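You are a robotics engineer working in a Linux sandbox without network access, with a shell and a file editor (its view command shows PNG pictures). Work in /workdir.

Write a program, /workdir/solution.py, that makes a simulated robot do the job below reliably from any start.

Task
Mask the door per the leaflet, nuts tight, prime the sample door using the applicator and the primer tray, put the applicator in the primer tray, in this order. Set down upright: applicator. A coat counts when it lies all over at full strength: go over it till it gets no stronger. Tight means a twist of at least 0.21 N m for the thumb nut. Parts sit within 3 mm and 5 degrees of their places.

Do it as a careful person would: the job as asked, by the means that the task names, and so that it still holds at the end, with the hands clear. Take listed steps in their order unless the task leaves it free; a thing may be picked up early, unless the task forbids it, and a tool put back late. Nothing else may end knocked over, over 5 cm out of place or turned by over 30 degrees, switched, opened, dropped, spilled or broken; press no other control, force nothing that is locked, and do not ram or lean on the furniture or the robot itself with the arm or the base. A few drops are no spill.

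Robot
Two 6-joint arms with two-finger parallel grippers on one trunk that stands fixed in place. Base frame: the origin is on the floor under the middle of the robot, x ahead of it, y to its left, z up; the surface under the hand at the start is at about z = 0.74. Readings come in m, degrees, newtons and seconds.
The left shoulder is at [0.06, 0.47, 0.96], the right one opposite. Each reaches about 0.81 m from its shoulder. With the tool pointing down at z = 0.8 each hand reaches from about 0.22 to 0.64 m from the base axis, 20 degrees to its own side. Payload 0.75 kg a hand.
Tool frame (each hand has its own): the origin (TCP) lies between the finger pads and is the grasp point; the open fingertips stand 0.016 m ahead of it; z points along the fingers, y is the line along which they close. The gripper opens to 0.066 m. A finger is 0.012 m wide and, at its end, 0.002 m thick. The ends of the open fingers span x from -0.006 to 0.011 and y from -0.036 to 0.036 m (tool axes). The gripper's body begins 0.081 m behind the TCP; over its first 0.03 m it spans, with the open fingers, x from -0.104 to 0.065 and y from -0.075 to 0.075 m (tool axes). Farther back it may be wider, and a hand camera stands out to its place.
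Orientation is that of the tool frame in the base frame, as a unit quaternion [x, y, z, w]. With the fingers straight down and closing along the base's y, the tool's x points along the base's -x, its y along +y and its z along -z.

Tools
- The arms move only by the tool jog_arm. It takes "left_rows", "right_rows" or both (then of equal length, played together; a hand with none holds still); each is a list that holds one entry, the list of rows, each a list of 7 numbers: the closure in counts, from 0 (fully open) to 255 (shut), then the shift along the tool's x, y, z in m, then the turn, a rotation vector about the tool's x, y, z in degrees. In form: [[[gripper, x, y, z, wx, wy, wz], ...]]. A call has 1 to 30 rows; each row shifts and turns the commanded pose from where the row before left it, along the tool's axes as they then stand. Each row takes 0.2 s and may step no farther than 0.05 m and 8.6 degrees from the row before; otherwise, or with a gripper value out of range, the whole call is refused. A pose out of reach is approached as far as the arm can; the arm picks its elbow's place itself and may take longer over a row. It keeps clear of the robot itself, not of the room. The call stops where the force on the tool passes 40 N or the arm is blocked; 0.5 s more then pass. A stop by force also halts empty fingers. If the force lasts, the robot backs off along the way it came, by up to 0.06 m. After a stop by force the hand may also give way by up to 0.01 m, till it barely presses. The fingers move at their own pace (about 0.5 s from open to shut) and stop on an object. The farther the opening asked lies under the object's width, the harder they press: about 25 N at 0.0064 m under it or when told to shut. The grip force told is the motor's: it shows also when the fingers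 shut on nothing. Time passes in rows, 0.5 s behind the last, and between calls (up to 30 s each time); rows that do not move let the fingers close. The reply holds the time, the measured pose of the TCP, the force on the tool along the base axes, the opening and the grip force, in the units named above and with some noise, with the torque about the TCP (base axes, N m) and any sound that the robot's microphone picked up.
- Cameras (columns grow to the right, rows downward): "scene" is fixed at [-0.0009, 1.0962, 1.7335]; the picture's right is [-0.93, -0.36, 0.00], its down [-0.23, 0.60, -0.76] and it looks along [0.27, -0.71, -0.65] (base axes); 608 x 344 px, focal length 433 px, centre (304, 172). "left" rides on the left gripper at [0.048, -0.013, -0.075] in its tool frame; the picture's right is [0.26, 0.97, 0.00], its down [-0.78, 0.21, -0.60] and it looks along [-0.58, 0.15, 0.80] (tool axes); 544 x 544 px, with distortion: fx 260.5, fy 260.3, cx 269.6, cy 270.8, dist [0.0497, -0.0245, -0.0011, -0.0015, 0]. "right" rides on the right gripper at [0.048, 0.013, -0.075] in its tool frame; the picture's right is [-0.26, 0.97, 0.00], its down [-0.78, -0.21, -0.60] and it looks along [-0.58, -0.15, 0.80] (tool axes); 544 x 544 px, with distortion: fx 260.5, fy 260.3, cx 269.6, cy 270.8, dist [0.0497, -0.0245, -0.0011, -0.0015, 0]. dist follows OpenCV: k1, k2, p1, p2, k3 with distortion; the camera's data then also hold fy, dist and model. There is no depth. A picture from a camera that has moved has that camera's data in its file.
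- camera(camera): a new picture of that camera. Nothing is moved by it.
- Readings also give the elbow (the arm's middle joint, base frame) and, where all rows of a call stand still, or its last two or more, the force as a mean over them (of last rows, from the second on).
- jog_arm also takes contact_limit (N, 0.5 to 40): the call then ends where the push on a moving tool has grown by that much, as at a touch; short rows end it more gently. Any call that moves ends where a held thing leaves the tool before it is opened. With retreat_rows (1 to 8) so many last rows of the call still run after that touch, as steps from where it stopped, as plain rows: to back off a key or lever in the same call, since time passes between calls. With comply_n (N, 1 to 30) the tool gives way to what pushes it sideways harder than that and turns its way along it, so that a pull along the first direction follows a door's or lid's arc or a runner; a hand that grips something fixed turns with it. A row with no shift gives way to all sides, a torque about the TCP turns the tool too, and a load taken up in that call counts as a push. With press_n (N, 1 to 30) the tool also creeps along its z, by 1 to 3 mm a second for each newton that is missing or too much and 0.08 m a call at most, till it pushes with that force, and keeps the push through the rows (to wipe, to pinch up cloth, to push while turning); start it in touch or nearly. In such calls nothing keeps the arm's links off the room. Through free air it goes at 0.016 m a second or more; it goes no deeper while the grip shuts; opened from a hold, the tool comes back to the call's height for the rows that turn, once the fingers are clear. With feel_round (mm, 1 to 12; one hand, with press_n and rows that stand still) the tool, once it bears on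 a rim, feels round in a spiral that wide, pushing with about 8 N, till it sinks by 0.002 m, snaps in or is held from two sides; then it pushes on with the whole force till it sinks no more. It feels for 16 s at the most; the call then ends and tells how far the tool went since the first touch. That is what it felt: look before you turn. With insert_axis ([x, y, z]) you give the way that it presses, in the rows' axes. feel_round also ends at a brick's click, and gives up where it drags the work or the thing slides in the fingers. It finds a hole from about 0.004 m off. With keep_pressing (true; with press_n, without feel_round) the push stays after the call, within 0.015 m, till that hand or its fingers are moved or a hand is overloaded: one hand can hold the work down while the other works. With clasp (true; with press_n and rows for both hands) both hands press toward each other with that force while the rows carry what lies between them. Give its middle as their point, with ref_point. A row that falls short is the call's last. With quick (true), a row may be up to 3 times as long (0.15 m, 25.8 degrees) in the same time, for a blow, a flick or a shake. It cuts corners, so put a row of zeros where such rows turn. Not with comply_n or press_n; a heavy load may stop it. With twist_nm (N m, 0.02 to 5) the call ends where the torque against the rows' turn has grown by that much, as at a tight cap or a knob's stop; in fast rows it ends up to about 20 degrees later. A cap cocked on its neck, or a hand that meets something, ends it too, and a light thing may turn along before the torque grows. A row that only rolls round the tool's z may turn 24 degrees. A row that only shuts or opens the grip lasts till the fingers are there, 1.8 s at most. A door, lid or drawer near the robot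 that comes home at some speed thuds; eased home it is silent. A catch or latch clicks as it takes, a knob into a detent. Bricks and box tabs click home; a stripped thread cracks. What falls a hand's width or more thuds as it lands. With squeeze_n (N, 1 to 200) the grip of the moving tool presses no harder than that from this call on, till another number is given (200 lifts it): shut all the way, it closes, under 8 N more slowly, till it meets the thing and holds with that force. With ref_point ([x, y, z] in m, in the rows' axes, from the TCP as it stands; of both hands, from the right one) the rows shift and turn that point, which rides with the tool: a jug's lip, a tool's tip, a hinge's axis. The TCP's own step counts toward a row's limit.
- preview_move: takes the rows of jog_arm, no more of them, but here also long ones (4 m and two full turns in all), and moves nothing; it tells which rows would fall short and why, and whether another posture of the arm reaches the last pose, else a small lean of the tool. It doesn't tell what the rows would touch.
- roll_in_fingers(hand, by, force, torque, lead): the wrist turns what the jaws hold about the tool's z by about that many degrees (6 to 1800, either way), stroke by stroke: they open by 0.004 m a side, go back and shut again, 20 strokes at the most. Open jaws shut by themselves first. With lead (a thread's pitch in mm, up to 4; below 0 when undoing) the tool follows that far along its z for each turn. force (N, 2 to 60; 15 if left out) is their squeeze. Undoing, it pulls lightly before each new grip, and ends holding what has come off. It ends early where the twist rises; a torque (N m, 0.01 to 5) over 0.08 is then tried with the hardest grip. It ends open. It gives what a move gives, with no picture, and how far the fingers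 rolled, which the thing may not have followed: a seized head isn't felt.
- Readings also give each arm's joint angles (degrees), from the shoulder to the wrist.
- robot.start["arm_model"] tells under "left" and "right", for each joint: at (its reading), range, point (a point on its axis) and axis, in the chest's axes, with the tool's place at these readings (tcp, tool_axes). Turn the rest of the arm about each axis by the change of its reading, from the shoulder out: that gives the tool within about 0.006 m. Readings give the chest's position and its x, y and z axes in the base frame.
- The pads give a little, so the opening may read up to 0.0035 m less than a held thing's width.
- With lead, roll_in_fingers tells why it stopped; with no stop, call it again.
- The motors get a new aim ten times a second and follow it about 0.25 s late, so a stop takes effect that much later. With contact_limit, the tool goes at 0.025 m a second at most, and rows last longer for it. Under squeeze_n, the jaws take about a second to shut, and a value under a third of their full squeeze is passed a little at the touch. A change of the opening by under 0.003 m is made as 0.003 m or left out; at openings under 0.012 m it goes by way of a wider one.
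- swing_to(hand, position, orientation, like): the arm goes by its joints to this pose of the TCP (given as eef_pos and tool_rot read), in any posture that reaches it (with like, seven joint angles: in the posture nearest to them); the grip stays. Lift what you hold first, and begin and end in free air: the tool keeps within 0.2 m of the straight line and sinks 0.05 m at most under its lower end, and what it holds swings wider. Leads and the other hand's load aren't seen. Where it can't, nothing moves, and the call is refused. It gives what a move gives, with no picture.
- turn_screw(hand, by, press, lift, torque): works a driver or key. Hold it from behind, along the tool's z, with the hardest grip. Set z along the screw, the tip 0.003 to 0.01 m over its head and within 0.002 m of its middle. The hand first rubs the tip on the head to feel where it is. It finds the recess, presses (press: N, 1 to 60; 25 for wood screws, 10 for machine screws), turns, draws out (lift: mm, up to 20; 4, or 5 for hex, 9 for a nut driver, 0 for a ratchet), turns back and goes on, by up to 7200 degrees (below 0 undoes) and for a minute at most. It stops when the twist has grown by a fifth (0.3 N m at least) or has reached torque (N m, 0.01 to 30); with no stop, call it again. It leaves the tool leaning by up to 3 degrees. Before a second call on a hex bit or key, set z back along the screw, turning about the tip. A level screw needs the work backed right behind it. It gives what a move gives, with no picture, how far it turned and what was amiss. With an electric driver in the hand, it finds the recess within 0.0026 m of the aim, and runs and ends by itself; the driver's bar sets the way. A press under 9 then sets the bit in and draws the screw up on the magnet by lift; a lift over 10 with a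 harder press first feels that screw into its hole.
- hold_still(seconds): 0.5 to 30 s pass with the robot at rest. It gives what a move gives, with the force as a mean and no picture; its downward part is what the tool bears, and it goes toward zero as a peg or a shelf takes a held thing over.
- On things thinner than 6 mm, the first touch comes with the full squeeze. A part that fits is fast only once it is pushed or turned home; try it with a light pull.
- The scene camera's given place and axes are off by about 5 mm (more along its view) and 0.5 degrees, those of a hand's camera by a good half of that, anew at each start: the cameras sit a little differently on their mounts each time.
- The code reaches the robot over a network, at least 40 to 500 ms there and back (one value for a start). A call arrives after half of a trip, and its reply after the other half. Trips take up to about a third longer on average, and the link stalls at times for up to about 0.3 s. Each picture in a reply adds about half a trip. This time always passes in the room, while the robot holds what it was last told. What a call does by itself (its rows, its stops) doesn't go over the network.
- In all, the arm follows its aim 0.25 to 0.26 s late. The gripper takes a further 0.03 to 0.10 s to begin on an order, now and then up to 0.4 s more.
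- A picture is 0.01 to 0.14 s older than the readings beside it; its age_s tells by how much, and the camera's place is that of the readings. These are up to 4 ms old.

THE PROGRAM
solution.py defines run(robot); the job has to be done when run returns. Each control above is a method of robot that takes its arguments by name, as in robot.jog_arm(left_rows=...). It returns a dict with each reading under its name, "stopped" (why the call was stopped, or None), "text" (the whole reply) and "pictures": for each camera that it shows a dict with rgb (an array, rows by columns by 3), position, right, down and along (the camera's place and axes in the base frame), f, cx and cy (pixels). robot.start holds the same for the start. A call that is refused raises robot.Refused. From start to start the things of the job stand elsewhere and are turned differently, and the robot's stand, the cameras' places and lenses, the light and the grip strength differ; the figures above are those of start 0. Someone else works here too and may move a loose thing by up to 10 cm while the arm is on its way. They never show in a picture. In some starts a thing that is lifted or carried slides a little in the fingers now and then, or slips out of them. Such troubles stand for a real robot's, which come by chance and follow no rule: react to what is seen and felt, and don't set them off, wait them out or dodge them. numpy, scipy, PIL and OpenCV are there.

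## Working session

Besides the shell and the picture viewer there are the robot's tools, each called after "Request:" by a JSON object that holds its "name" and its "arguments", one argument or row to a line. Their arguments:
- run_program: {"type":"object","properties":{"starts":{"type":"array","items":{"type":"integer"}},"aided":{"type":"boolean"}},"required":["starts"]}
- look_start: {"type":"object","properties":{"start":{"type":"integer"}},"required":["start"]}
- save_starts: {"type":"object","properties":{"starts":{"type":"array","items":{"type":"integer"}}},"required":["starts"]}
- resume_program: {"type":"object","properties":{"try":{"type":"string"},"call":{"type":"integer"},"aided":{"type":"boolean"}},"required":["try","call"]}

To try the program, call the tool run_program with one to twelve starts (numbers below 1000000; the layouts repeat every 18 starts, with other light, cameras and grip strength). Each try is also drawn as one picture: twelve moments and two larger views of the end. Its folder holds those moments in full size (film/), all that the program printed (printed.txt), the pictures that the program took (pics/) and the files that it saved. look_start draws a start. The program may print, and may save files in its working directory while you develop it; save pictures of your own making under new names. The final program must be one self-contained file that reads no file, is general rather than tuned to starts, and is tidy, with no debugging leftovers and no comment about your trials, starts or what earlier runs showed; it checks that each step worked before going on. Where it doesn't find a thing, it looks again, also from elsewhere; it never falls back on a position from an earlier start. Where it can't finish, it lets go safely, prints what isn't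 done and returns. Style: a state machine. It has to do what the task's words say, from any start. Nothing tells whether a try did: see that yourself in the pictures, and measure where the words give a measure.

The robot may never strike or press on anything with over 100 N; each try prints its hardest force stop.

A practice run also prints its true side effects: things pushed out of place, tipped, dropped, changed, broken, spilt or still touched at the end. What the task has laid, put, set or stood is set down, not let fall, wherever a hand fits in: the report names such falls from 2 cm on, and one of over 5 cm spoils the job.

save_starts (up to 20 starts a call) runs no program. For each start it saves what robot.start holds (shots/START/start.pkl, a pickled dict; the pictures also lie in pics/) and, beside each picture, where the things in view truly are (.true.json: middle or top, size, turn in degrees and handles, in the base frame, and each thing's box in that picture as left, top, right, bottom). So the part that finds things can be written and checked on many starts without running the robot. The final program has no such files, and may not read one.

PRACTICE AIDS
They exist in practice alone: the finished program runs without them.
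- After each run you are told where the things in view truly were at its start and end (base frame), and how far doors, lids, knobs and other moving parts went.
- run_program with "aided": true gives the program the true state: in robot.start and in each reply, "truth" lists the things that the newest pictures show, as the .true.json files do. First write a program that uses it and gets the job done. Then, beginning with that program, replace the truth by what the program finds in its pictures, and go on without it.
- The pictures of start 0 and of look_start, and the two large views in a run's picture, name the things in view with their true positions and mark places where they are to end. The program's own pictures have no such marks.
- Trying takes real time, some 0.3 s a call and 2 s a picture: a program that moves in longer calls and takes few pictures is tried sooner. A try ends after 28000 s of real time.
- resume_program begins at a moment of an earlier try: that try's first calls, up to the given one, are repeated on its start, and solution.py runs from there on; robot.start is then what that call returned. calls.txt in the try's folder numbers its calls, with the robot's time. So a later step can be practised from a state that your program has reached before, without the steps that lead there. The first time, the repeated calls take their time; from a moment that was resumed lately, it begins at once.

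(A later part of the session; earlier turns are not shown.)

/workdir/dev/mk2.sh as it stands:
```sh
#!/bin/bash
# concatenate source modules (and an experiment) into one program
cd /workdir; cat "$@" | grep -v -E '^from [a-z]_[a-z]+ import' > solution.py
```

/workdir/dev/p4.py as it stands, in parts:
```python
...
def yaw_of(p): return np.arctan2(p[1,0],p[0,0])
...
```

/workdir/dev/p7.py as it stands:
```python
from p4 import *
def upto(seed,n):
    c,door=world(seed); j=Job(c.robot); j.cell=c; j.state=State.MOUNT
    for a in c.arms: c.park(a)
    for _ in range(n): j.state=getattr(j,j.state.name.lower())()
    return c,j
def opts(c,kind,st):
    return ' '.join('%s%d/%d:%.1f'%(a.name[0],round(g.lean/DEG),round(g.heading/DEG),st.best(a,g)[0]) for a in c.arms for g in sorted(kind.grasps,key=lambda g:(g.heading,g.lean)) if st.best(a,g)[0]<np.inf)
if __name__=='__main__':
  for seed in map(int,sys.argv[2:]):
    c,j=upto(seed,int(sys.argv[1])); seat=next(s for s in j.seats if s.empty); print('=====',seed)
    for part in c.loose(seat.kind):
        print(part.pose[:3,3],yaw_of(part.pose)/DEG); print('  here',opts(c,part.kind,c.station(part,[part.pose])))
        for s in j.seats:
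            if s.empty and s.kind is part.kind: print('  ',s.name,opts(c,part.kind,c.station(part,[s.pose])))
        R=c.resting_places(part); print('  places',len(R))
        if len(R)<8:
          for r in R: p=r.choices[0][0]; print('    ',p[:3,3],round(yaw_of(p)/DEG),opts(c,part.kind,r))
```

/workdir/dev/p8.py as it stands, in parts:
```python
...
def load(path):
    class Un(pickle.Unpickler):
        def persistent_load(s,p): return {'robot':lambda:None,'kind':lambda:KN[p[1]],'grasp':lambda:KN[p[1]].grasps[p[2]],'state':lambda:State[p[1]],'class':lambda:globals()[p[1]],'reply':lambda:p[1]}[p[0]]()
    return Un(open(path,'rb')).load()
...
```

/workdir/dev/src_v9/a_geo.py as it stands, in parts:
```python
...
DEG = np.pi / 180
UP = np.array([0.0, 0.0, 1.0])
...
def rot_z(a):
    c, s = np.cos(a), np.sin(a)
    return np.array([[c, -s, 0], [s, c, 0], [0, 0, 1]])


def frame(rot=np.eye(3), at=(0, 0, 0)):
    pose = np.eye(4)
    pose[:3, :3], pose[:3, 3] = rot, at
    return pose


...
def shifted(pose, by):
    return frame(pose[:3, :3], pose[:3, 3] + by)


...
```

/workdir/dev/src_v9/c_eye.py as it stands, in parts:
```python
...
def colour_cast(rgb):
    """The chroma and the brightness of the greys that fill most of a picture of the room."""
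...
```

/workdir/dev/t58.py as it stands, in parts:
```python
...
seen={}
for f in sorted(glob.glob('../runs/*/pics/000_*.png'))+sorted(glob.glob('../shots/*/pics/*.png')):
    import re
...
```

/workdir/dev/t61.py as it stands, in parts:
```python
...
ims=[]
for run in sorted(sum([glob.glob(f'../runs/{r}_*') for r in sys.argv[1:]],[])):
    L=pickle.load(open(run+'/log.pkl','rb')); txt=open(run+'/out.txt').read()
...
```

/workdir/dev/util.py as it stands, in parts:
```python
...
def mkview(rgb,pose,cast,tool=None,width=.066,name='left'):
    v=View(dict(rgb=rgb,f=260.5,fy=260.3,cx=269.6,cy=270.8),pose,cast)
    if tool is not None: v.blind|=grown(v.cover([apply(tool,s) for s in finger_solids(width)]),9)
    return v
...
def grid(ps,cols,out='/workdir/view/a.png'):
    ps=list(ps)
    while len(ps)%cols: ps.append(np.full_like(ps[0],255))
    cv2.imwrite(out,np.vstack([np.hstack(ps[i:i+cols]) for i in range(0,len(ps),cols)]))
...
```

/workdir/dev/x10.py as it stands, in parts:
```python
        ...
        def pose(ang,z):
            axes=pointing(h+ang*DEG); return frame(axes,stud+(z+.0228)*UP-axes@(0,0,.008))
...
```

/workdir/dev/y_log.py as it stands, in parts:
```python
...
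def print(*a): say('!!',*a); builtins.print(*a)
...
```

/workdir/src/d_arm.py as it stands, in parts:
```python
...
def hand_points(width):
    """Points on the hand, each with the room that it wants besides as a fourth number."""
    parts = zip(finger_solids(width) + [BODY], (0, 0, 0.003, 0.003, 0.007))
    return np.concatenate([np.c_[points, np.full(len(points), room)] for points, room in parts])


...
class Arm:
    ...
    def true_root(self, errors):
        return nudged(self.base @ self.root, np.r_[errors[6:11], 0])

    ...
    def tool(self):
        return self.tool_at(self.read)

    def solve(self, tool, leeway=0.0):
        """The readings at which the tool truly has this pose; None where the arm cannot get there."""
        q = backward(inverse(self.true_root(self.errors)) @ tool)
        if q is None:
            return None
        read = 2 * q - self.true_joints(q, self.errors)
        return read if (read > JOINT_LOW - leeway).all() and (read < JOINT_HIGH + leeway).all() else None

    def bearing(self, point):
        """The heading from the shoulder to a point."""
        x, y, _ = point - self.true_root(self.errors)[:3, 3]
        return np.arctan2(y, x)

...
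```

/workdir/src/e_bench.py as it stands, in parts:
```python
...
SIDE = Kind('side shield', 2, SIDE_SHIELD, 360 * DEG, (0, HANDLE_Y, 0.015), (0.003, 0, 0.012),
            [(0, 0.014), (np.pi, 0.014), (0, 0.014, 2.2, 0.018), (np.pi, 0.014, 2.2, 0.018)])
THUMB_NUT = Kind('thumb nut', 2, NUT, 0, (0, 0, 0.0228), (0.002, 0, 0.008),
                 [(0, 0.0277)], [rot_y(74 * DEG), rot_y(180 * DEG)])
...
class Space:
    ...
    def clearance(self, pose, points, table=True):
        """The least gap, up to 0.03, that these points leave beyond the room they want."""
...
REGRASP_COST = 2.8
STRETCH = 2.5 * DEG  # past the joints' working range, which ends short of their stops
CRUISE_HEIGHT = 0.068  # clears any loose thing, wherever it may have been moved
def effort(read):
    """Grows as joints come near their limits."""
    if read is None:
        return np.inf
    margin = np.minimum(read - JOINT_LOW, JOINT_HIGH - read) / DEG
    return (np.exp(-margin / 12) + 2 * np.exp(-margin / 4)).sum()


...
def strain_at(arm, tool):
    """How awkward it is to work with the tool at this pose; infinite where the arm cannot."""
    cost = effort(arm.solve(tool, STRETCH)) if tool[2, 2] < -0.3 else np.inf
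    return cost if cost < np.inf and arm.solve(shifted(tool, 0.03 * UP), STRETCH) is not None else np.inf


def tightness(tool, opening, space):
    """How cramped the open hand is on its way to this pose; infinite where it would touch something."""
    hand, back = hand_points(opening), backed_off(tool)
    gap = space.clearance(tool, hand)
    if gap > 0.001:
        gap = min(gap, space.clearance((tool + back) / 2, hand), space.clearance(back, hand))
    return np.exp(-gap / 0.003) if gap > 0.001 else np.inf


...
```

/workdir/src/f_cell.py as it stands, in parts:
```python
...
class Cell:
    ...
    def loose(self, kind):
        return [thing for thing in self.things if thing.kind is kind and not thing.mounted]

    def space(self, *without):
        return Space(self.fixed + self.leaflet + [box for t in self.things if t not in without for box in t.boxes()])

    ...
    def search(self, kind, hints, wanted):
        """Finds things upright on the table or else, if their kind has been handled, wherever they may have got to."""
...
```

```bash
cd /workdir/dev; cat > t62.py <<'E'
import pickle,glob,numpy as np,re
ends=[];stops=[]
for d in sorted(glob.glob('../runs/03[2479]_*')+glob.glob('../runs/042_*')+glob.glob('../runs/05[134]_*')):
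    try: R=pickle.load(open(d+'/rep.pkl','rb'))
    except Exception: continue
    for r in R:
        for h in('left','right'):
            if h+'_rows' in r['kw']:
                q=r[h+'_joint angles']; ends.append(q[3])
                if r['stopped'] and 'force' in r['stopped'][:70]:
                    stops.append((q[3],d[8:],r['n'],h,q[1],r[h+'_eef_pos'][2]-.74,r[h+'_contact_force'],re.search(r'row (\d+)',r['stopped'])[1],len(r['kw'][h+'_rows'][0])))
ends=np.array(ends); bins=[0,24,26,28,30,32,34,36,38,40,45,50,60,200]
print(bins); print(np.histogram(ends,bins)[0]); print(np.histogram([s[0] for s in stops],bins)[0])
for s in sorted(stops): print('q2 %.1f %s n%d %s q1 %.1f z %.3f'%s[:6],s[6],'row %s/%d'%s[7:])
E
python3 t62.py
```

```text
[0, 24, 26, 28, 30, 32, 34, 36, 38, 40, 45, 50, 60, 200]
[    6    12    32    66    90    94   236   409   265  1678  2817  3704
 20628]
[ 1  3  0  0  3  3  3  1  2 14 17 12  0]
q2 21.4 054_start216 n177 right q1 69.0 z 0.110 [5.1, 3.6, 2.2] row 6/7
q2 24.7 054_start216 n156 right q1 69.4 z 0.090 [-18.4, -11.2, -1.5] row 23/30
q2 25.2 054_start216 n164 right q1 69.5 z 0.084 [-12.4, -5.8, -1.1] row 21/30
q2 25.4 054_start216 n172 right q1 69.2 z 0.085 [-19.0, -11.2, -0.1] row 22/30
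q2 30.4 054_start242 n170 left q1 50.2 z 0.223 [-26.5, 18.5, -9.3] row 8/30
q2 31.0 054_start242 n161 left q1 55.7 z 0.183 [16.1, -11.1, 3.9] row 11/30
q2 31.4 054_start242 n164 left q1 53.7 z 0.193 [-28.9, 19.7, -7.7] row 9/30
q2 32.2 054_start242 n167 left q1 51.6 z 0.203 [-26.0, 18.1, -7.1] row 10/30
q2 33.7 054_start216 n147 right q1 66.0 z 0.080 [-24.2, -14.7, 1.9] row 3/7
q2 33.8 054_start234 n152 right q1 67.1 z 0.065 [-18.1, -10.2, -2.3] row 16/30
q2 34.7 054_start209 n169 left q1 66.1 z 0.066 [-27.0, 16.5, 0.7] row 16/30
q2 34.7 054_start216 n236 right q1 66.4 z 0.068 [-22.6, -14.4, 0.4] row 10/30
q2 35.5 054_start209 n171 left q1 66.9 z 0.052 [-9.7, 6.1, -0.9] row 13/25
q2 37.9 054_start188 n133 left q1 63.5 z 0.070 [19.3, -11.9, 0.1] row 9/30
q2 39.2 054_start242 n158 left q1 63.0 z 0.070 [-23.8, 14.4, -1.7] row 6/8
q2 39.7 054_start242 n226 left q1 63.3 z 0.065 [-22.9, 13.5, -1.5] row 9/30
q2 40.9 039_start126 n144 right q1 64.8 z 0.069 [-20.6, -10.5, -0.5] row 10/30
q2 42.2 053_start171 n186 right q1 64.6 z 0.078 [1.6, 1.3, 0.7] row 9/30
q2 42.5 032_start101 n218 right q1 64.9 z 0.071 [-15.9, -15.6, 1.3] row 25/30
q2 42.9 053_start162 n163 right q1 63.7 z 0.070 [-21.5, -10.9, 1.2] row 8/30
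q2 43.2 032_start90 n190 right q1 63.8 z 0.068 [-4.1, -0.1, -0.6] row 25/30
q2 43.2 037_start117 n214 right q1 64.6 z 0.076 [3.7, 4.0, 1.3] row 18/30
q2 43.6 032_start91 n318 left q1 58.4 z 0.064 [-27.8, 15.2, 1.4] row 7/7
q2 43.7 039_start127 n278 left q1 58.4 z 0.064 [-1.7, 1.6, 0.2] row 6/6
q2 43.8 053_start173 n139 left q1 62.8 z 0.066 [-16.0, 7.9, -1.4] row 4/7
q2 43.8 053_start173 n140 left q1 63.2 z 0.062 [-19.3, 10.3, -1.2] row 16/30
q2 44.2 037_start121 n187 right q1 64.1 z 0.078 [-8.0, -10.4, -0.1] row 17/30
q2 44.2 039_start127 n296 left q1 58.1 z 0.066 [-2.7, 1.8, 0.2] row 7/7
q2 44.3 032_start91 n285 left q1 57.6 z 0.069 [-3.9, 2.8, 0.3] row 17/28
q2 44.3 032_start98 n137 left q1 63.0 z 0.060 [-17.6, 10.1, -0.2] row 15/30
q2 45.3 053_start170 n177 left q1 62.3 z 0.058 [-23.2, 13.5, -1.1] row 23/30
q2 45.7 032_start99 n181 right q1 63.7 z 0.077 [-3.2, -4.5, 0.4] row 9/30
q2 45.8 032_start101 n170 left q1 61.5 z 0.069 [-20.6, 11.9, -0.5] row 3/7
q2 46.1 039_start134 n210 right q1 63.2 z 0.078 [0.4, 1.2, 0.0] row 6/18
q2 46.2 039_start134 n208 right q1 63.2 z 0.078 [0.3, 1.2, -0.3] row 17/30
q2 46.5 039_start137 n136 left q1 62.6 z 0.058 [-23.7, 13.5, 1.4] row 13/25
q2 46.6 037_start116 n209 right q1 63.0 z 0.078 [-2.9, -2.5, -1.0] row 10/30
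q2 46.7 037_start116 n211 right q1 63.0 z 0.078 [-2.6, -1.6, -1.7] row 6/18
q2 46.7 039_start137 n134 left q1 61.7 z 0.065 [-2.8, 1.8, -1.1] row 16/30
q2 46.9 032_start98 n186 right q1 62.9 z 0.077 [2.6, 2.7, 0.0] row 24/30
q2 46.9 039_start137 n140 left q1 62.0 z 0.060 [4.3, -4.1, -3.0] row 6/12
q2 46.9 053_start170 n227 right q1 62.8 z 0.079 [4.5, 4.4, -2.1] row 6/18
q2 47.0 039_start137 n139 left q1 62.1 z 0.059 [2.6, -3.5, -3.0] row 6/12
q2 47.0 039_start137 n143 left q1 61.6 z 0.062 [-1.8, -0.3, -2.4] row 7/12
q2 47.2 039_start137 n138 left q1 62.3 z 0.058 [-1.3, -0.7, -2.5] row 3/10
q2 47.4 039_start137 n141 left q1 61.8 z 0.059 [0.3, -0.9, -2.7] row 3/12
q2 47.4 039_start137 n142 left q1 61.7 z 0.060 [-0.5, -0.6, -2.0] row 5/12
q2 50.1 042_start145 n204 right q1 59.4 z 0.067 [0.3, 0.1, 1.3] row 18/30
q2 50.8 039_start131 n234 right q1 58.4 z 0.078 [4.7, 12.3, -0.1] row 17/30
q2 51.2 037_start123 n207 right q1 58.5 z 0.078 [0.6, -0.5, -1.1] row 10/30
q2 51.7 032_start96 n422 left q1 53.8 z 0.069 [10.3, -15.7, 3.1] row 6/6
q2 51.8 053_start168 n417 left q1 54.2 z 0.065 [5.1, -8.4, 4.9] row 7/8
q2 52.7 053_start170 n351 left q1 58.1 z 0.072 [15.5, -8.8, 4.0] row 8/8
q2 53.4 054_start206 n132 left q1 58.9 z 0.055 [-18.5, 9.2, 0.4] row 16/30
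q2 54.0 042_start149 n244 right q1 57.8 z 0.077 [1.6, 3.3, 0.4] row 18/30
q2 54.0 054_start245 n174 left q1 59.6 z 0.069 [-19.5, 8.9, 0.5] row 23/30
q2 54.2 054_start245 n177 left q1 59.3 z 0.071 [-18.9, 9.5, -0.1] row 4/12
q2 54.3 054_start245 n176 left q1 59.4 z 0.070 [-7.3, 4.2, -0.9] row 3/8
q2 54.6 032_start93 n188 left q1 57.4 z 0.066 [-4.0, 0.4, -1.1] row 24/30
```

```bash
cd /workdir && grep -c ' ok ' /tmp/p4c.txt; grep -A1 BAD /tmp/p4c.txt | cut -c1-200; pkill -f p4.py; python3 - <<'E'
p='src/e_bench.py'; s=open(p).read()
old=s[s.index("    cost = effort(arm.solve(tool, STRETCH))"):s.index("def tightness")]
s=s.replace(old,'''    for leeway, surcharge in ((0, 0), (STRETCH, 2 * REGRASP_COST)):
        read = arm.solve(tool, leeway) if tool[2, 2] < -0.3 else None
        if read is not None and arm.solve(shifted(tool, 0.03 * UP), leeway) is not None:
            return effort(read) + surcharge
    return np.inf


''').replace("0.014, 2.2, 0.018","0.014, 1.8, 0.018").replace("# past the joints' working range, which ends short of their stops","# past the joints' working range but short of their stops, as a last resort")
open(p,'w').write(s)
E
cd dev; nohup python3 p4.py 100 400 > /tmp/p4d.txt 2>&1 &
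sleep 570;  grep -c ' ok ' /tmp/p4d.txt; grep -A1 BAD /tmp/p4d.txt | cut -c1-200
```

```text
32
127 door 0.495 -0.02 BAD MOUNT: the thumb nut cannot be brought to its place @ fetch < mount < one seen 1 e:L-14 e:R7 s:L-21 s:R-42 s:L-28 t:R42 17s 
      e(0.43 0.21 -11) s(0.54 0.28 176) s(0.53 0.47 116) e(0.51 -0.28 169) p(0.60 -0.46 126) a(0.49 -0.52 -34) t(0.47 -0.42 0) t(0.73 -0.32 0) [3. 4. 2. 2. 3. 2. 3. 1.]
35
127 door 0.495 -0.02 BAD MOUNT: the thumb nut cannot be brought to its place @ fetch < mount < one seen 1 e:L-14 e:R7 s:L-14 s:R-42 s:L-28 t:R42 28s 
      e(0.43 0.21 -11) s(0.54 0.28 176) s(0.53 0.47 116) e(0.51 -0.28 169) p(0.60 -0.46 126) a(0.49 -0.52 -34) t(0.47 -0.42 0) t(0.73 -0.32 0) [3. 4. 2. 2. 3. 2. 3. 1.]
```

```bash
cd /workdir/dev; cat > p15.py <<'E'
from p7 import *
c,j=upto(int(sys.argv[1]),5); part=c.loose(THUMB_NUT)[0]; a=c.arms[1]; print(part.pose[:3,3],'leaflet',c.leaflet[0][0][:3,3],yaw_of(c.leaflet[0][0])/DEG, a.true_root(a.errors)[:3,3])
sp=c.space(part); b=a.bearing(part.pose[:3,3])
for g in sorted(THUMB_NUT.grasps,key=lambda g:g.lean):
    if 20*DEG<g.lean<65*DEG:
        print(round(g.lean/DEG),' | '.join('%s %.0f'%((lambda r:'--' if r is None else '%.0f/%.0f/%.0f'%tuple(r[[1,2,4]]/DEG))(a.solve(t,10*DEG)),1000*sp.clearance(t,hand_points(g.opening))) for h in(-40,-20,0,20,40) for t in[frame(rot_z(b+h*DEG),part.pose[:3,3])@g.tool]))
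E
python3 p15.py 127; uptime
```

```text
[ 0.239 -0.305  0.   ] leaflet [ 0.175 -0.048  0.   ] -4.0133503991080355 [-0.434 -0.449  0.222]
21 -- -57 | -- -38 | -- -33 | -- -46 | -- -46
28 -- -52 | 72/28/54 -38 | 68/35/48 -31 | 72/28/54 -37 | -- -33
35 -- -47 | 65/45/39 -38 | 62/50/32 -28 | 65/45/39 -27 | -- -20
42 70/37/49 -48 | 61/55/28 -37 | 59/60/18 -27 | 61/55/28 -17 | 70/37/50 -10
49 68/44/45 -48 | 60/62/22 -36 | 58/67/6 -25 | 60/62/22 -10 | 68/44/45 -1
56 68/49/43 -49 | 60/67/21 -36 | -- -24 | 60/67/21 -7 | 68/49/43 -1
63 69/51/45 -50 | 61/70/25 -37 | -- -22 | 61/70/25 -6 | 69/51/45 -7
 00:42:29 up 17:51,  0 users,  load average: 2.24, 2.34, 3.32
```

```bash
cd /workdir && rm -rf dev/src_v10 && cp -r src dev/src_v10 && dev/mk2.sh src/[a-g]_*.py && awk 'length>120{print FILENAME": "FNR}' solution.py; python3 -m pyflakes solution.py 2>&1 | head; python3 - <<'E'
import ast,re,collections
s=open('/workdir/solution.py').read(); t=ast.parse(s)
names=collections.Counter(re.findall(r'[A-Za-z_]\w*',s))
defs=[n.name for n in ast.walk(t) if isinstance(n,(ast.FunctionDef,ast.ClassDef))]+[x.id for n in t.body if isinstance(n,ast.Assign) for y in n.targets for x in ast.walk(y) if isinstance(x,ast.Name)]
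print('used once:',[d for d in defs if names[d]==1]); print(len(s.split('\n')),'lines'); print(re.findall(r'\n\n\n\n+',s).__len__(),'runs of blank lines')
E
grep -n -E "open\(|pickle|truth|import " solution.py; grep -n -B4 -A1 -- '^# -----' solution.py | head -40; ls runs | sed 's/.*start//' | sort -n | uniq | awk '$1>=290 && $1<400' | wc -l
```

```text
python3.13: No module named pyflakes
used once: ['survey', 'tighten', 'dip', 'wipe', 'stow', 'recover', 'give_up', 'finish']
1835 lines
0 runs of blank lines
6:import contextlib
7:import copy
8:import enum
9:import functools
10:import itertools
12:import cv2
13:import numpy as np
14:from scipy.optimize import least_squares
15:from scipy.spatial.transform import Rotation
25-class Stopped(Trouble):
26-    """A move was cut short."""
27-
28-
29:# ---------------------------------------------------------------- geometry
30-
--
100-    """Tool axes: fingers down, leaning toward the heading, with the camera on the side they come from."""
101-    return rot_z(heading) @ rot_y(-lean) @ rot_x(bank) @ np.diag([-1.0, 1.0, -1.0])
102-
103-
104:# ---------------------------------------------------------------- kinematics, from the shoulder
105-
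--
156-    lever = carried @ centres - carried.sum(1)[:, None] * points
157-    return lever[:, 0] * axes[:, 1] - lever[:, 1] * axes[:, 0]
158-
159-
160:# ---------------------------------------------------------------- shapes
161-
--
247-TRAY = Shape('black', [(rounded(0.110, 0.100, 0.007), 0.002, 0.018)],
248-             marks=[prism_edges(rectangle(*PRIMER)[::-1], PRIMER_TOP - 0.0015, 0.018, False)])
249-
250-
251:# ---------------------------------------------------------------- seeing
252-
--
470-        cv2.circle(best, (int(j), int(i)), int(0.7 * np.ptp(polygon, axis=0).min() / cell), -1.0, -1)
471-    return found
472-
473-
474:# ---------------------------------------------------------------- one arm
475-
--
720-        self.closure = closure_for(width)
721-        self.send([self.aim] * 2)
722-
723-
724:# ---------------------------------------------------------------- things and the room between them
0
```

Request:
{"name": "run_program", "arguments": {
  "starts": [300,301,302,303,304,305,306,307,308,309,310,311]
}}

```text
start 300: the program ran to its end; ended at 1571 s after 601 calls; force stops 1, the hardest at 40 N; side effects: none; picture: runs/055_start300/film.png
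truly, at the start (base frame, m): end shield middle [0.459, 0.318, 0.75], turned -94.0 degrees; side shield middle [0.477, 0.415, 0.751], turned 4.0 degrees; end shield middle [0.448, -0.094, 0.75], turned -90.0 degrees; side shield middle [0.496, 0.605, 0.751], turned 50.0 degrees; thumb nut middle [0.274, 0.035, 0.754], turned -19.0 degrees; thumb nut middle [0.327, -0.023, 0.754], turned -165.0 degrees; applicator middle [0.352, -0.206, 0.769], turned 38.0 degrees; sample door middle [0.445, 0.13, 0.761], turned -90.0 degrees; primer tray middle [0.431, -0.313, 0.749], turned 91.0 degrees; mask tray top [0.431, -0.313, 0.744], turned 91.0 degrees; leaflet middle [0.736, 0.041, 0.873], turned -86.0 degrees
truly, at the end (base frame, m): end shield middle [0.445, 0.23, 0.781], turned -90.0 degrees; side shield middle [0.361, 0.129, 0.781], turned 90.0 degrees; end shield middle [0.444, 0.029, 0.781], turned 90.0 degrees; side shield middle [0.529, 0.129, 0.781], turned -90.0 degrees; thumb nut middle [0.553, 0.13, 0.79], turned 74.0 degrees; thumb nut middle [0.337, 0.13, 0.79], turned 118.0 degrees; applicator middle [0.432, -0.312, 0.779], turned 105.0 degrees; sample door middle [0.445, 0.13, 0.761], turned -90.0 degrees; primer tray middle [0.432, -0.313, 0.749], turned 91.0 degrees; mask tray top [0.432, -0.313, 0.744], turned 91.0 degrees
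mount: the end shield is not where it was
the far thumb nut is down and resists with 0.22 N m
the near thumb nut is down and resists with 0.22 N m

start 301: the program ran to its end; ended at 1229 s after 465 calls; force stops 1, the hardest at 40 N; side effects: none; picture: runs/055_start301/film.png
truly, at the start (base frame, m): end shield middle [0.434, 0.273, 0.75], turned 81.0 degrees; side shield middle [0.413, 0.38, 0.751], turned -2.0 degrees; end shield middle [0.428, -0.133, 0.75], turned -96.0 degrees; side shield middle [0.403, 0.553, 0.751], turned -34.0 degrees; thumb nut middle [0.27, -0.325, 0.754], turned 170.0 degrees; thumb nut middle [0.534, -0.212, 0.754], turned -130.0 degrees; applicator middle [0.544, -0.316, 0.769], turned 135.0 degrees; sample door middle [0.445, 0.08, 0.761], turned -90.0 degrees; primer tray middle [0.407, -0.36, 0.749], turned 106.0 degrees; mask tray top [0.407, -0.36, 0.744], turned 106.0 degrees; leaflet middle [0.715, 0.092, 0.873], turned -81.0 degrees
truly, at the end (base frame, m): side shield middle [0.362, 0.079, 0.781], turned 90.0 degrees; end shield middle [0.445, -0.02, 0.781], turned -90.0 degrees; side shield middle [0.529, 0.08, 0.781], turned -90.0 degrees; thumb nut middle [0.337, 0.08, 0.79], turned 9.0 degrees; thumb nut middle [0.553, 0.08, 0.79], turned -113.0 degrees; applicator middle [0.409, -0.359, 0.779], turned -43.0 degrees; sample door middle [0.445, 0.08, 0.761], turned -90.0 degrees; primer tray middle [0.408, -0.36, 0.749], turned 106.0 degrees; mask tray top [0.408, -0.36, 0.744], turned 106.0 degrees
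the far thumb nut is down and resists with 0.24 N m
the near thumb nut is down and resists with 0.40 N m

start 302: the program ran to its end; ended at 1245 s after 471 calls; force stops 0; side effects: none; picture: runs/055_start302/film.png
truly, at the start (base frame, m): end shield middle [0.415, 0.309, 0.75], turned -88.0 degrees; side shield middle [0.423, 0.408, 0.751], turned 2.0 degrees; end shield middle [0.506, -0.125, 0.75], turned -93.0 degrees; side shield middle [0.477, 0.595, 0.751], turned -57.0 degrees; thumb nut middle [0.467, -0.269, 0.754], turned 73.0 degrees; thumb nut middle [0.472, -0.359, 0.754], turned 159.0 degrees; applicator middle [0.308, -0.162, 0.769], turned -87.0 degrees; sample door middle [0.445, 0.13, 0.761], turned -90.0 degrees; primer tray middle [0.625, -0.27, 0.749], turned -79.0 degrees; mask tray top [0.625, -0.27, 0.744], turned -79.0 degrees
truly, at the end (base frame, m): end shield middle [0.446, 0.229, 0.781], turned -90.0 degrees; side shield middle [0.362, 0.129, 0.781], turned 90.0 degrees; end shield middle [0.445, 0.03, 0.781], turned -90.0 degrees; side shield middle [0.529, 0.129, 0.781], turned -90.0 degrees; thumb nut middle [0.553, 0.13, 0.79], turned 84.0 degrees; thumb nut middle [0.337, 0.13, 0.79], turned 61.0 degrees; applicator middle [0.631, -0.269, 0.779], turned 160.0 degrees; sample door middle [0.445, 0.13, 0.761], turned -90.0 degrees; primer tray middle [0.625, -0.27, 0.749], turned -79.0 degrees; mask tray top [0.625, -0.27, 0.744], turned -79.0 degrees
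the far thumb nut is down and resists with 0.32 N m
the near thumb nut is down and resists with 0.24 N m

start 303: the program ran to its end; ended at 1307 s after 481 calls; force stops 1, the hardest at 40 N; side effects: none; picture: runs/055_start303/film.png
truly, at the start (base frame, m): end shield middle [0.401, 0.278, 0.75], turned -89.0 degrees; side shield middle [0.367, 0.363, 0.751], turned -2.0 degrees; end shield middle [0.424, -0.203, 0.75], turned 2.0 degrees; side shield middle [0.456, 0.532, 0.751], turned 21.0 degrees; thumb nut middle [0.32, -0.265, 0.754], turned -144.0 degrees; thumb nut middle [0.344, -0.195, 0.754], turned -19.0 degrees; applicator middle [0.32, -0.406, 0.769], turned 94.0 degrees; sample door middle [0.395, 0.08, 0.761], turned -90.0 degrees; primer tray middle [0.552, -0.225, 0.749], turned 170.0 degrees; mask tray top [0.552, -0.225, 0.744], turned 170.0 degrees; leaflet middle [0.735, -0.009, 0.873], turned -90.0 degrees
truly, at the end (base frame, m): end shield middle [0.394, 0.18, 0.781], turned -90.0 degrees; side shield middle [0.311, 0.079, 0.781], turned 90.0 degrees; end shield middle [0.396, -0.019, 0.781], turned 90.0 degrees; side shield middle [0.479, 0.08, 0.781], turned -90.0 degrees; thumb nut middle [0.287, 0.08, 0.79], turned -28.0 degrees; thumb nut middle [0.503, 0.08, 0.79], turned 33.0 degrees; applicator middle [0.556, -0.224, 0.779], turned -99.0 degrees; sample door middle [0.395, 0.08, 0.761], turned -90.0 degrees; primer tray middle [0.552, -0.225, 0.749], turned 170.0 degrees; mask tray top [0.552, -0.225, 0.744], turned 170.0 degrees
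the far thumb nut is down and resists with 0.29 N m
the near thumb nut is down and resists with 0.31 N m

start 304: the program ran to its end; ended at 1457 s after 597 calls; force stops 0; side effects: none; picture: runs/055_start304/film.png
truly, at the start (base frame, m): end shield middle [0.378, 0.206, 0.75], turned 97.0 degrees; side shield middle [0.426, 0.313, 0.751], turned 4.0 degrees; end shield middle [0.425, -0.162, 0.75], turned -84.0 degrees; side shield middle [0.392, 0.498, 0.751], turned 47.0 degrees; thumb nut middle [0.388, -0.273, 0.754], turned 26.0 degrees; thumb nut middle [0.348, -0.398, 0.754], turned 167.0 degrees; applicator middle [0.24, -0.158, 0.769], turned -26.0 degrees; sample door middle [0.395, 0.03, 0.761], turned -90.0 degrees; primer tray middle [0.499, -0.289, 0.749], turned -117.0 degrees; mask tray top [0.499, -0.289, 0.744], turned -117.0 degrees; leaflet middle [0.694, 0.044, 0.873], turned -96.0 degrees
truly, at the end (base frame, m): end shield middle [0.395, 0.13, 0.781], turned 90.0 degrees; side shield middle [0.311, 0.029, 0.781], turned 90.0 degrees; end shield middle [0.394, -0.07, 0.781], turned -90.0 degrees; side shield middle [0.479, 0.029, 0.781], turned -90.0 degrees; thumb nut middle [0.503, 0.03, 0.79], turned 87.0 degrees; thumb nut middle [0.287, 0.03, 0.79], turned 45.0 degrees; applicator middle [0.501, -0.285, 0.779], turned -87.0 degrees; sample door middle [0.395, 0.03, 0.761], turned -90.0 degrees; primer tray middle [0.499, -0.289, 0.749], turned -117.0 degrees; mask tray top [0.499, -0.289, 0.744], turned -117.0 degrees
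mount: the end shield is not where it was
mount: the right arm was stopped: stopped in row 6 (right hand): the held thing left the tool; the commanded pose is now the measured one
mount: the left arm was stopped: stopped in row 10 (left hand): the held thing left the tool; the commanded pose is now the measured one
mount: the left arm was stopped: stopped in row 15 (left hand): the held thing left the tool; the commanded pose is now the measured one
the far thumb nut is down and resists with 0.23 N m
the near thumb nut is down and resists with 0.27 N m

start 305: the program ran to its end; ended at 1408 s after 527 calls; force stops 0; side effects: none; picture: runs/055_start305/film.png
truly, at the start (base frame, m): end shield middle [0.516, 0.278, 0.75], turned -94.0 degrees; side shield middle [0.471, 0.368, 0.751], turned 2.0 degrees; end shield middle [0.49, -0.115, 0.75], turned -93.0 degrees; side shield middle [0.476, 0.553, 0.751], turned -54.0 degrees; thumb nut middle [0.302, 0.048, 0.754], turned -104.0 degrees; thumb nut middle [0.525, -0.398, 0.754], turned 11.0 degrees; applicator middle [0.325, -0.203, 0.769], turned 77.0 degrees; sample door middle [0.495, 0.08, 0.761], turned -90.0 degrees; primer tray middle [0.625, -0.232, 0.749], turned -90.0 degrees; mask tray top [0.625, -0.232, 0.744], turned -90.0 degrees
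truly, at the end (base frame, m): end shield middle [0.496, 0.18, 0.781], turned -90.0 degrees; side shield middle [0.412, 0.08, 0.781], turned 90.0 degrees; end shield middle [0.495, -0.02, 0.781], turned -90.0 degrees; side shield middle [0.579, 0.08, 0.781], turned -90.0 degrees; thumb nut middle [0.603, 0.08, 0.79], turned -64.0 degrees; thumb nut middle [0.387, 0.08, 0.79], turned -32.0 degrees; applicator middle [0.629, -0.232, 0.779], turned 165.0 degrees; sample door middle [0.495, 0.08, 0.761], turned -90.0 degrees; primer tray middle [0.625, -0.232, 0.749], turned -90.0 degrees; mask tray top [0.625, -0.232, 0.744], turned -90.0 degrees
the far thumb nut is down and resists with 0.34 N m
the near thumb nut is down and resists with 0.24 N m

start 306: the program ran to its end; ended at 1382 s after 589 calls; force stops 0; side effects: none; picture: runs/055_start306/film.png
truly, at the start (base frame, m): end shield middle [0.543, 0.163, 0.75], turned -96.0 degrees; side shield middle [0.487, 0.269, 0.751], turned 2.0 degrees; end shield middle [0.571, -0.238, 0.75], turned 97.0 degrees; side shield middle [0.445, 0.459, 0.751], turned 103.0 degrees; thumb nut middle [0.608, -0.453, 0.754], turned -11.0 degrees; thumb nut middle [0.522, -0.396, 0.754], turned -41.0 degrees; applicator middle [0.334, -0.049, 0.769], turned 97.0 degrees; sample door middle [0.495, -0.02, 0.761], turned -90.0 degrees; primer tray middle [0.356, -0.283, 0.749], turned 86.0 degrees; mask tray top [0.356, -0.283, 0.744], turned 86.0 degrees
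truly, at the end (base frame, m): end shield middle [0.494, 0.08, 0.781], turned -90.0 degrees; side shield middle [0.579, -0.02, 0.781], turned -90.0 degrees; end shield middle [0.494, -0.12, 0.781], turned 90.0 degrees; side shield middle [0.412, -0.021, 0.781], turned 90.0 degrees; thumb nut middle [0.387, -0.02, 0.79], turned -35.0 degrees; thumb nut middle [0.603, -0.02, 0.79], turned 11.0 degrees; applicator middle [0.358, -0.278, 0.779], turned -154.0 degrees; sample door middle [0.495, -0.02, 0.761], turned -90.0 degrees; primer tray middle [0.356, -0.283, 0.749], turned 86.0 degrees
mount: the left arm was stopped: stopped in row 10 (left hand): the held thing left the tool; the commanded pose is now the measured one
the far thumb nut is down and resists with 0.34 N m
the near thumb nut is down and resists with 0.26 N m

start 307: the program ran to its end; ended at 1347 s after 504 calls; force stops 0; side effects: none; picture: runs/055_start307/film.png
truly, at the start (base frame, m): end shield middle [0.547, 0.367, 0.75], turned -91.0 degrees; side shield middle [0.469, 0.464, 0.751], turned -4.0 degrees; end shield middle [0.375, -0.112, 0.75], turned -174.0 degrees; side shield middle [0.453, 0.617, 0.751], turned 155.0 degrees; thumb nut middle [0.492, -0.307, 0.754], turned 23.0 degrees; thumb nut middle [0.29, -0.154, 0.754], turned -74.0 degrees; applicator middle [0.341, -0.295, 0.769], turned -69.0 degrees; sample door middle [0.445, 0.18, 0.761], turned -90.0 degrees; primer tray middle [0.515, -0.064, 0.749], turned 27.0 degrees; mask tray top [0.515, -0.064, 0.744], turned 27.0 degrees
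truly, at the end (base frame, m): end shield middle [0.444, 0.281, 0.781], turned -90.0 degrees; side shield middle [0.361, 0.179, 0.781], turned 90.0 degrees; end shield middle [0.446, 0.079, 0.781], turned -90.0 degrees; side shield middle [0.529, 0.179, 0.781], turned -90.0 degrees; thumb nut middle [0.337, 0.18, 0.79], turned 84.0 degrees; thumb nut middle [0.553, 0.18, 0.79], turned 17.0 degrees; applicator middle [0.517, -0.066, 0.779], turned -47.0 degrees; sample door middle [0.445, 0.18, 0.761], turned -90.0 degrees; primer tray middle [0.515, -0.064, 0.749], turned 27.0 degrees; mask tray top [0.515, -0.064, 0.744], turned 27.0 degrees
the far thumb nut is down and resists with 0.29 N m
the near thumb nut is down and resists with 0.21 N m

start 308: the program ran to its end; ended at 1427 s after 467 calls; force stops 0; side effects: none; picture: runs/055_start308/film.png
truly, at the start (base frame, m): end shield middle [0.425, 0.319, 0.75], turned -92.0 degrees; side shield middle [0.384, 0.418, 0.751], turned -1.0 degrees; end shield middle [0.348, -0.057, 0.75], turned -80.0 degrees; side shield middle [0.382, 0.622, 0.751], turned 29.0 degrees; thumb nut middle [0.386, -0.304, 0.754], turned -116.0 degrees; thumb nut middle [0.668, -0.171, 0.754], turned -67.0 degrees; applicator middle [0.28, -0.173, 0.769], turned 23.0 degrees; sample door middle [0.395, 0.13, 0.761], turned -90.0 degrees; primer tray middle [0.485, -0.185, 0.749], turned -90.0 degrees; mask tray top [0.485, -0.185, 0.744], turned -90.0 degrees; leaflet middle [0.689, 0.13, 0.873], turned -95.0 degrees
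truly, at the end (base frame, m): end shield middle [0.395, 0.23, 0.781], turned -90.0 degrees; side shield middle [0.312, 0.129, 0.781], turned 90.0 degrees; end shield middle [0.394, 0.029, 0.781], turned -90.0 degrees; side shield middle [0.479, 0.129, 0.781], turned -90.0 degrees; thumb nut middle [0.503, 0.13, 0.79], turned 154.0 degrees; thumb nut middle [0.287, 0.13, 0.79], turned -24.0 degrees; applicator middle [0.49, -0.186, 0.779], turned 150.0 degrees; sample door middle [0.395, 0.13, 0.761], turned -90.0 degrees; primer tray middle [0.485, -0.185, 0.749], turned -90.0 degrees; mask tray top [0.485, -0.185, 0.744], turned -90.0 degrees
the far thumb nut is down and resists with 0.24 N m
the near thumb nut is down and resists with 0.24 N m

start 309: the program ran to its end; ended at 1520 s after 562 calls; force stops 0; side effects: none; picture: runs/055_start309/film.png
truly, at the start (base frame, m): end shield middle [0.561, 0.268, 0.75], turned 95.0 degrees; side shield middle [0.525, 0.371, 0.751], turned 0.0 degrees; end shield middle [0.495, -0.115, 0.75], turned -90.0 degrees; side shield middle [0.465, 0.571, 0.751], turned 27.0 degrees; thumb nut middle [0.433, -0.403, 0.754], turned 98.0 degrees; thumb nut middle [0.469, -0.203, 0.754], turned -98.0 degrees; applicator middle [0.51, -0.443, 0.769], turned -83.0 degrees; sample door middle [0.495, 0.08, 0.761], turned -90.0 degrees; primer tray middle [0.712, -0.198, 0.749], turned 101.0 degrees; mask tray top [0.712, -0.198, 0.744], turned 101.0 degrees
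truly, at the end (base frame, m): end shield middle [0.494, 0.179, 0.781], turned 90.0 degrees; side shield middle [0.412, 0.08, 0.781], turned 90.0 degrees; end shield middle [0.495, -0.021, 0.781], turned -90.0 degrees; side shield middle [0.579, 0.079, 0.781], turned -90.0 degrees; thumb nut middle [0.387, 0.08, 0.79], turned -162.0 degrees; thumb nut middle [0.603, 0.08, 0.79], turned 25.0 degrees; applicator middle [0.715, -0.197, 0.779], turned 41.0 degrees; sample door middle [0.495, 0.079, 0.761], turned -90.0 degrees; primer tray middle [0.712, -0.198, 0.749], turned 101.0 degrees; mask tray top [0.712, -0.198, 0.744], turned 101.0 degrees
mount: the side shield is not where it was
the far thumb nut is down and resists with 0.29 N m
the near thumb nut is down and resists with 0.24 N m

start 310: the program ran to its end; ended at 1378 s after 488 calls; force stops 0; side effects: none; picture: runs/055_start310/film.png
truly, at the start (base frame, m): end shield middle [0.412, 0.353, 0.75], turned -88.0 degrees; side shield middle [0.575, 0.448, 0.751], turned -3.0 degrees; end shield middle [0.434, -0.033, 0.75], turned -91.0 degrees; side shield middle [0.437, 0.631, 0.751], turned -39.0 degrees; thumb nut middle [0.419, -0.121, 0.754], turned -175.0 degrees; thumb nut middle [0.284, 0.093, 0.754], turned -22.0 degrees; applicator middle [0.448, -0.364, 0.769], turned 130.0 degrees; sample door middle [0.445, 0.13, 0.761], turned -90.0 degrees; primer tray middle [0.458, -0.229, 0.749], turned 174.0 degrees; mask tray top [0.458, -0.229, 0.744], turned 174.0 degrees
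truly, at the end (base frame, m): end shield middle [0.445, 0.23, 0.781], turned -90.0 degrees; side shield middle [0.361, 0.13, 0.781], turned 90.0 degrees; end shield middle [0.444, 0.03, 0.781], turned -90.0 degrees; side shield middle [0.528, 0.129, 0.781], turned -90.0 degrees; thumb nut middle [0.337, 0.13, 0.79], turned -128.0 degrees; thumb nut middle [0.553, 0.13, 0.79], turned 49.0 degrees; applicator middle [0.462, -0.228, 0.779], turned -82.0 degrees; sample door middle [0.445, 0.13, 0.761], turned -90.0 degrees; primer tray middle [0.458, -0.229, 0.749], turned 174.0 degrees; mask tray top [0.458, -0.229, 0.744], turned 174.0 degrees
mount: the right arm was stopped: stopped in row 8 (right hand): the held thing left the tool; the commanded pose is now the measured one
the far thumb nut is down and resists with 0.27 N m
the near thumb nut is down and resists with 0.22 N m

start 311: the program ran to its end; ended at 1433 s after 539 calls; force stops 1, the hardest at 40 N; side effects: none; picture: runs/055_start311/film.png
truly, at the start (base frame, m): end shield middle [0.453, 0.376, 0.75], turned -91.0 degrees; side shield middle [0.464, 0.466, 0.751], turned -3.0 degrees; end shield middle [0.461, -0.054, 0.75], turned -68.0 degrees; side shield middle [0.543, 0.618, 0.751], turned 11.0 degrees; thumb nut middle [0.303, -0.249, 0.754], turned -176.0 degrees; thumb nut middle [0.456, -0.168, 0.754], turned -111.0 degrees; applicator middle [0.29, 0.005, 0.769], turned -81.0 degrees; sample door middle [0.445, 0.18, 0.761], turned -90.0 degrees; primer tray middle [0.421, -0.289, 0.749], turned -142.0 degrees; mask tray top [0.421, -0.289, 0.744], turned -142.0 degrees; leaflet middle [0.752, 0.2, 0.873], turned -80.0 degrees
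truly, at the end (base frame, m): end shield middle [0.444, 0.28, 0.781], turned -90.0 degrees; side shield middle [0.529, 0.179, 0.781], turned -90.0 degrees; end shield middle [0.445, 0.079, 0.781], turned 90.0 degrees; side shield middle [0.362, 0.179, 0.781], turned 90.0 degrees; thumb nut middle [0.337, 0.18, 0.79], turned 63.0 degrees; thumb nut middle [0.553, 0.18, 0.79], turned 11.0 degrees; applicator middle [0.421, -0.287, 0.779], turned -68.0 degrees; sample door middle [0.445, 0.18, 0.761], turned -90.0 degrees; primer tray middle [0.421, -0.289, 0.749], turned -142.0 degrees; mask tray top [0.421, -0.289, 0.744], turned -142.0 degrees
the far thumb nut is down and resists with 0.33 N m
the near thumb nut is down and resists with 0.22 N m
```

```bash
cd /workdir/dev; ls ../runs/055_start301/pics | tail -4; ls ../runs/055_start301/pics | wc -l; grep -c ' ok ' /tmp/p4d.txt; grep -A1 BAD /tmp/p4d.txt | cut -c1-220; cat > t63.py <<'E'
from util import *
import json
ims=[]
for run in sorted(sum([glob.glob(f'../runs/{r}_*') for r in sys.argv[1:]],[])):
    fs=sorted(f for f in glob.glob(run+'/pics/*.png') if 'scene' not in f); c=[]
    casts={h:colour_cast(cv2.imread(next(f for f in fs if h in f))[:,:,::-1]) for h in('left','right')}
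    for f in fs[-13:]:
        rgb=cv2.imread(f)[:,:,::-1].copy(); v=mkview(rgb,np.eye(4),casts['left' if 'left' in f else 'right'])
        m=cv2.morphologyEx((v.masks['orange']).astype(np.uint8),cv2.MORPH_OPEN,np.ones((5,5)))
        if m.sum()<500: continue
        h=np.zeros_like(m); cv2.fillConvexPoly(h,cv2.convexHull(cv2.findNonZero(m)),1)
        pale=cv2.morphologyEx((h&v.masks['pale']).astype(np.uint8),cv2.MORPH_OPEN,np.ones((9,9)))
        if pale.sum()>100: c.append((int(pale.sum()),f,np.clip(rgb*v.balance,0,255).astype(np.uint8),np.argwhere(pale).mean(0)))
    _,f,rgb,(y,x)=max(c,key=lambda t:t[0])
    y,x=int(np.clip(y,170,374)),int(np.clip(x,190,354)); im=rgb[y-170:y+170,x-190:x+190,::-1].copy()
    cv2.putText(im,run.split('start')[1]+' '+f.split('/')[-1],(3,16),0,.55,(0,255,255),2); ims.append(im)
grid(ims,4)
E
python3 t63.py 055
```

```text
513_right.json
513_right.png
517_right.json
517_right.png
332
121
127 door 0.495 -0.02 BAD MOUNT: the thumb nut cannot be brought to its place @ fetch < mount < one seen 1 e:L-14 e:R7 s:L-14 s:R-42 s:L-28 t:R42 28s 
      e(0.43 0.21 -11) s(0.54 0.28 176) s(0.53 0.47 116) e(0.51 -0.28 169) p(0.60 -0.46 126) a(0.49 -0.52 -34) t(0.47 -0.42 0) t(0.73 -0.32 0) [3. 4. 2. 2. 3. 2. 3. 1.]
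--
162 door 0.445 -0.02 BAD MOUNT: the thumb nut cannot be brought to its place @ fetch < mount < one seen 1 e:L7 e:R-14 s:L42 s:L14 t:R35 85s 
      e(0.42 0.16 4) s(0.50 0.26 -174) s(0.45 0.44 104) e(0.29 -0.19 -80) p(0.63 -0.48 -34) a(0.54 -0.35 160) t(0.51 -0.52 0) t(0.70 -0.32 0) [4. 4. 2. 5. 3. 3. 2. 1.]
```

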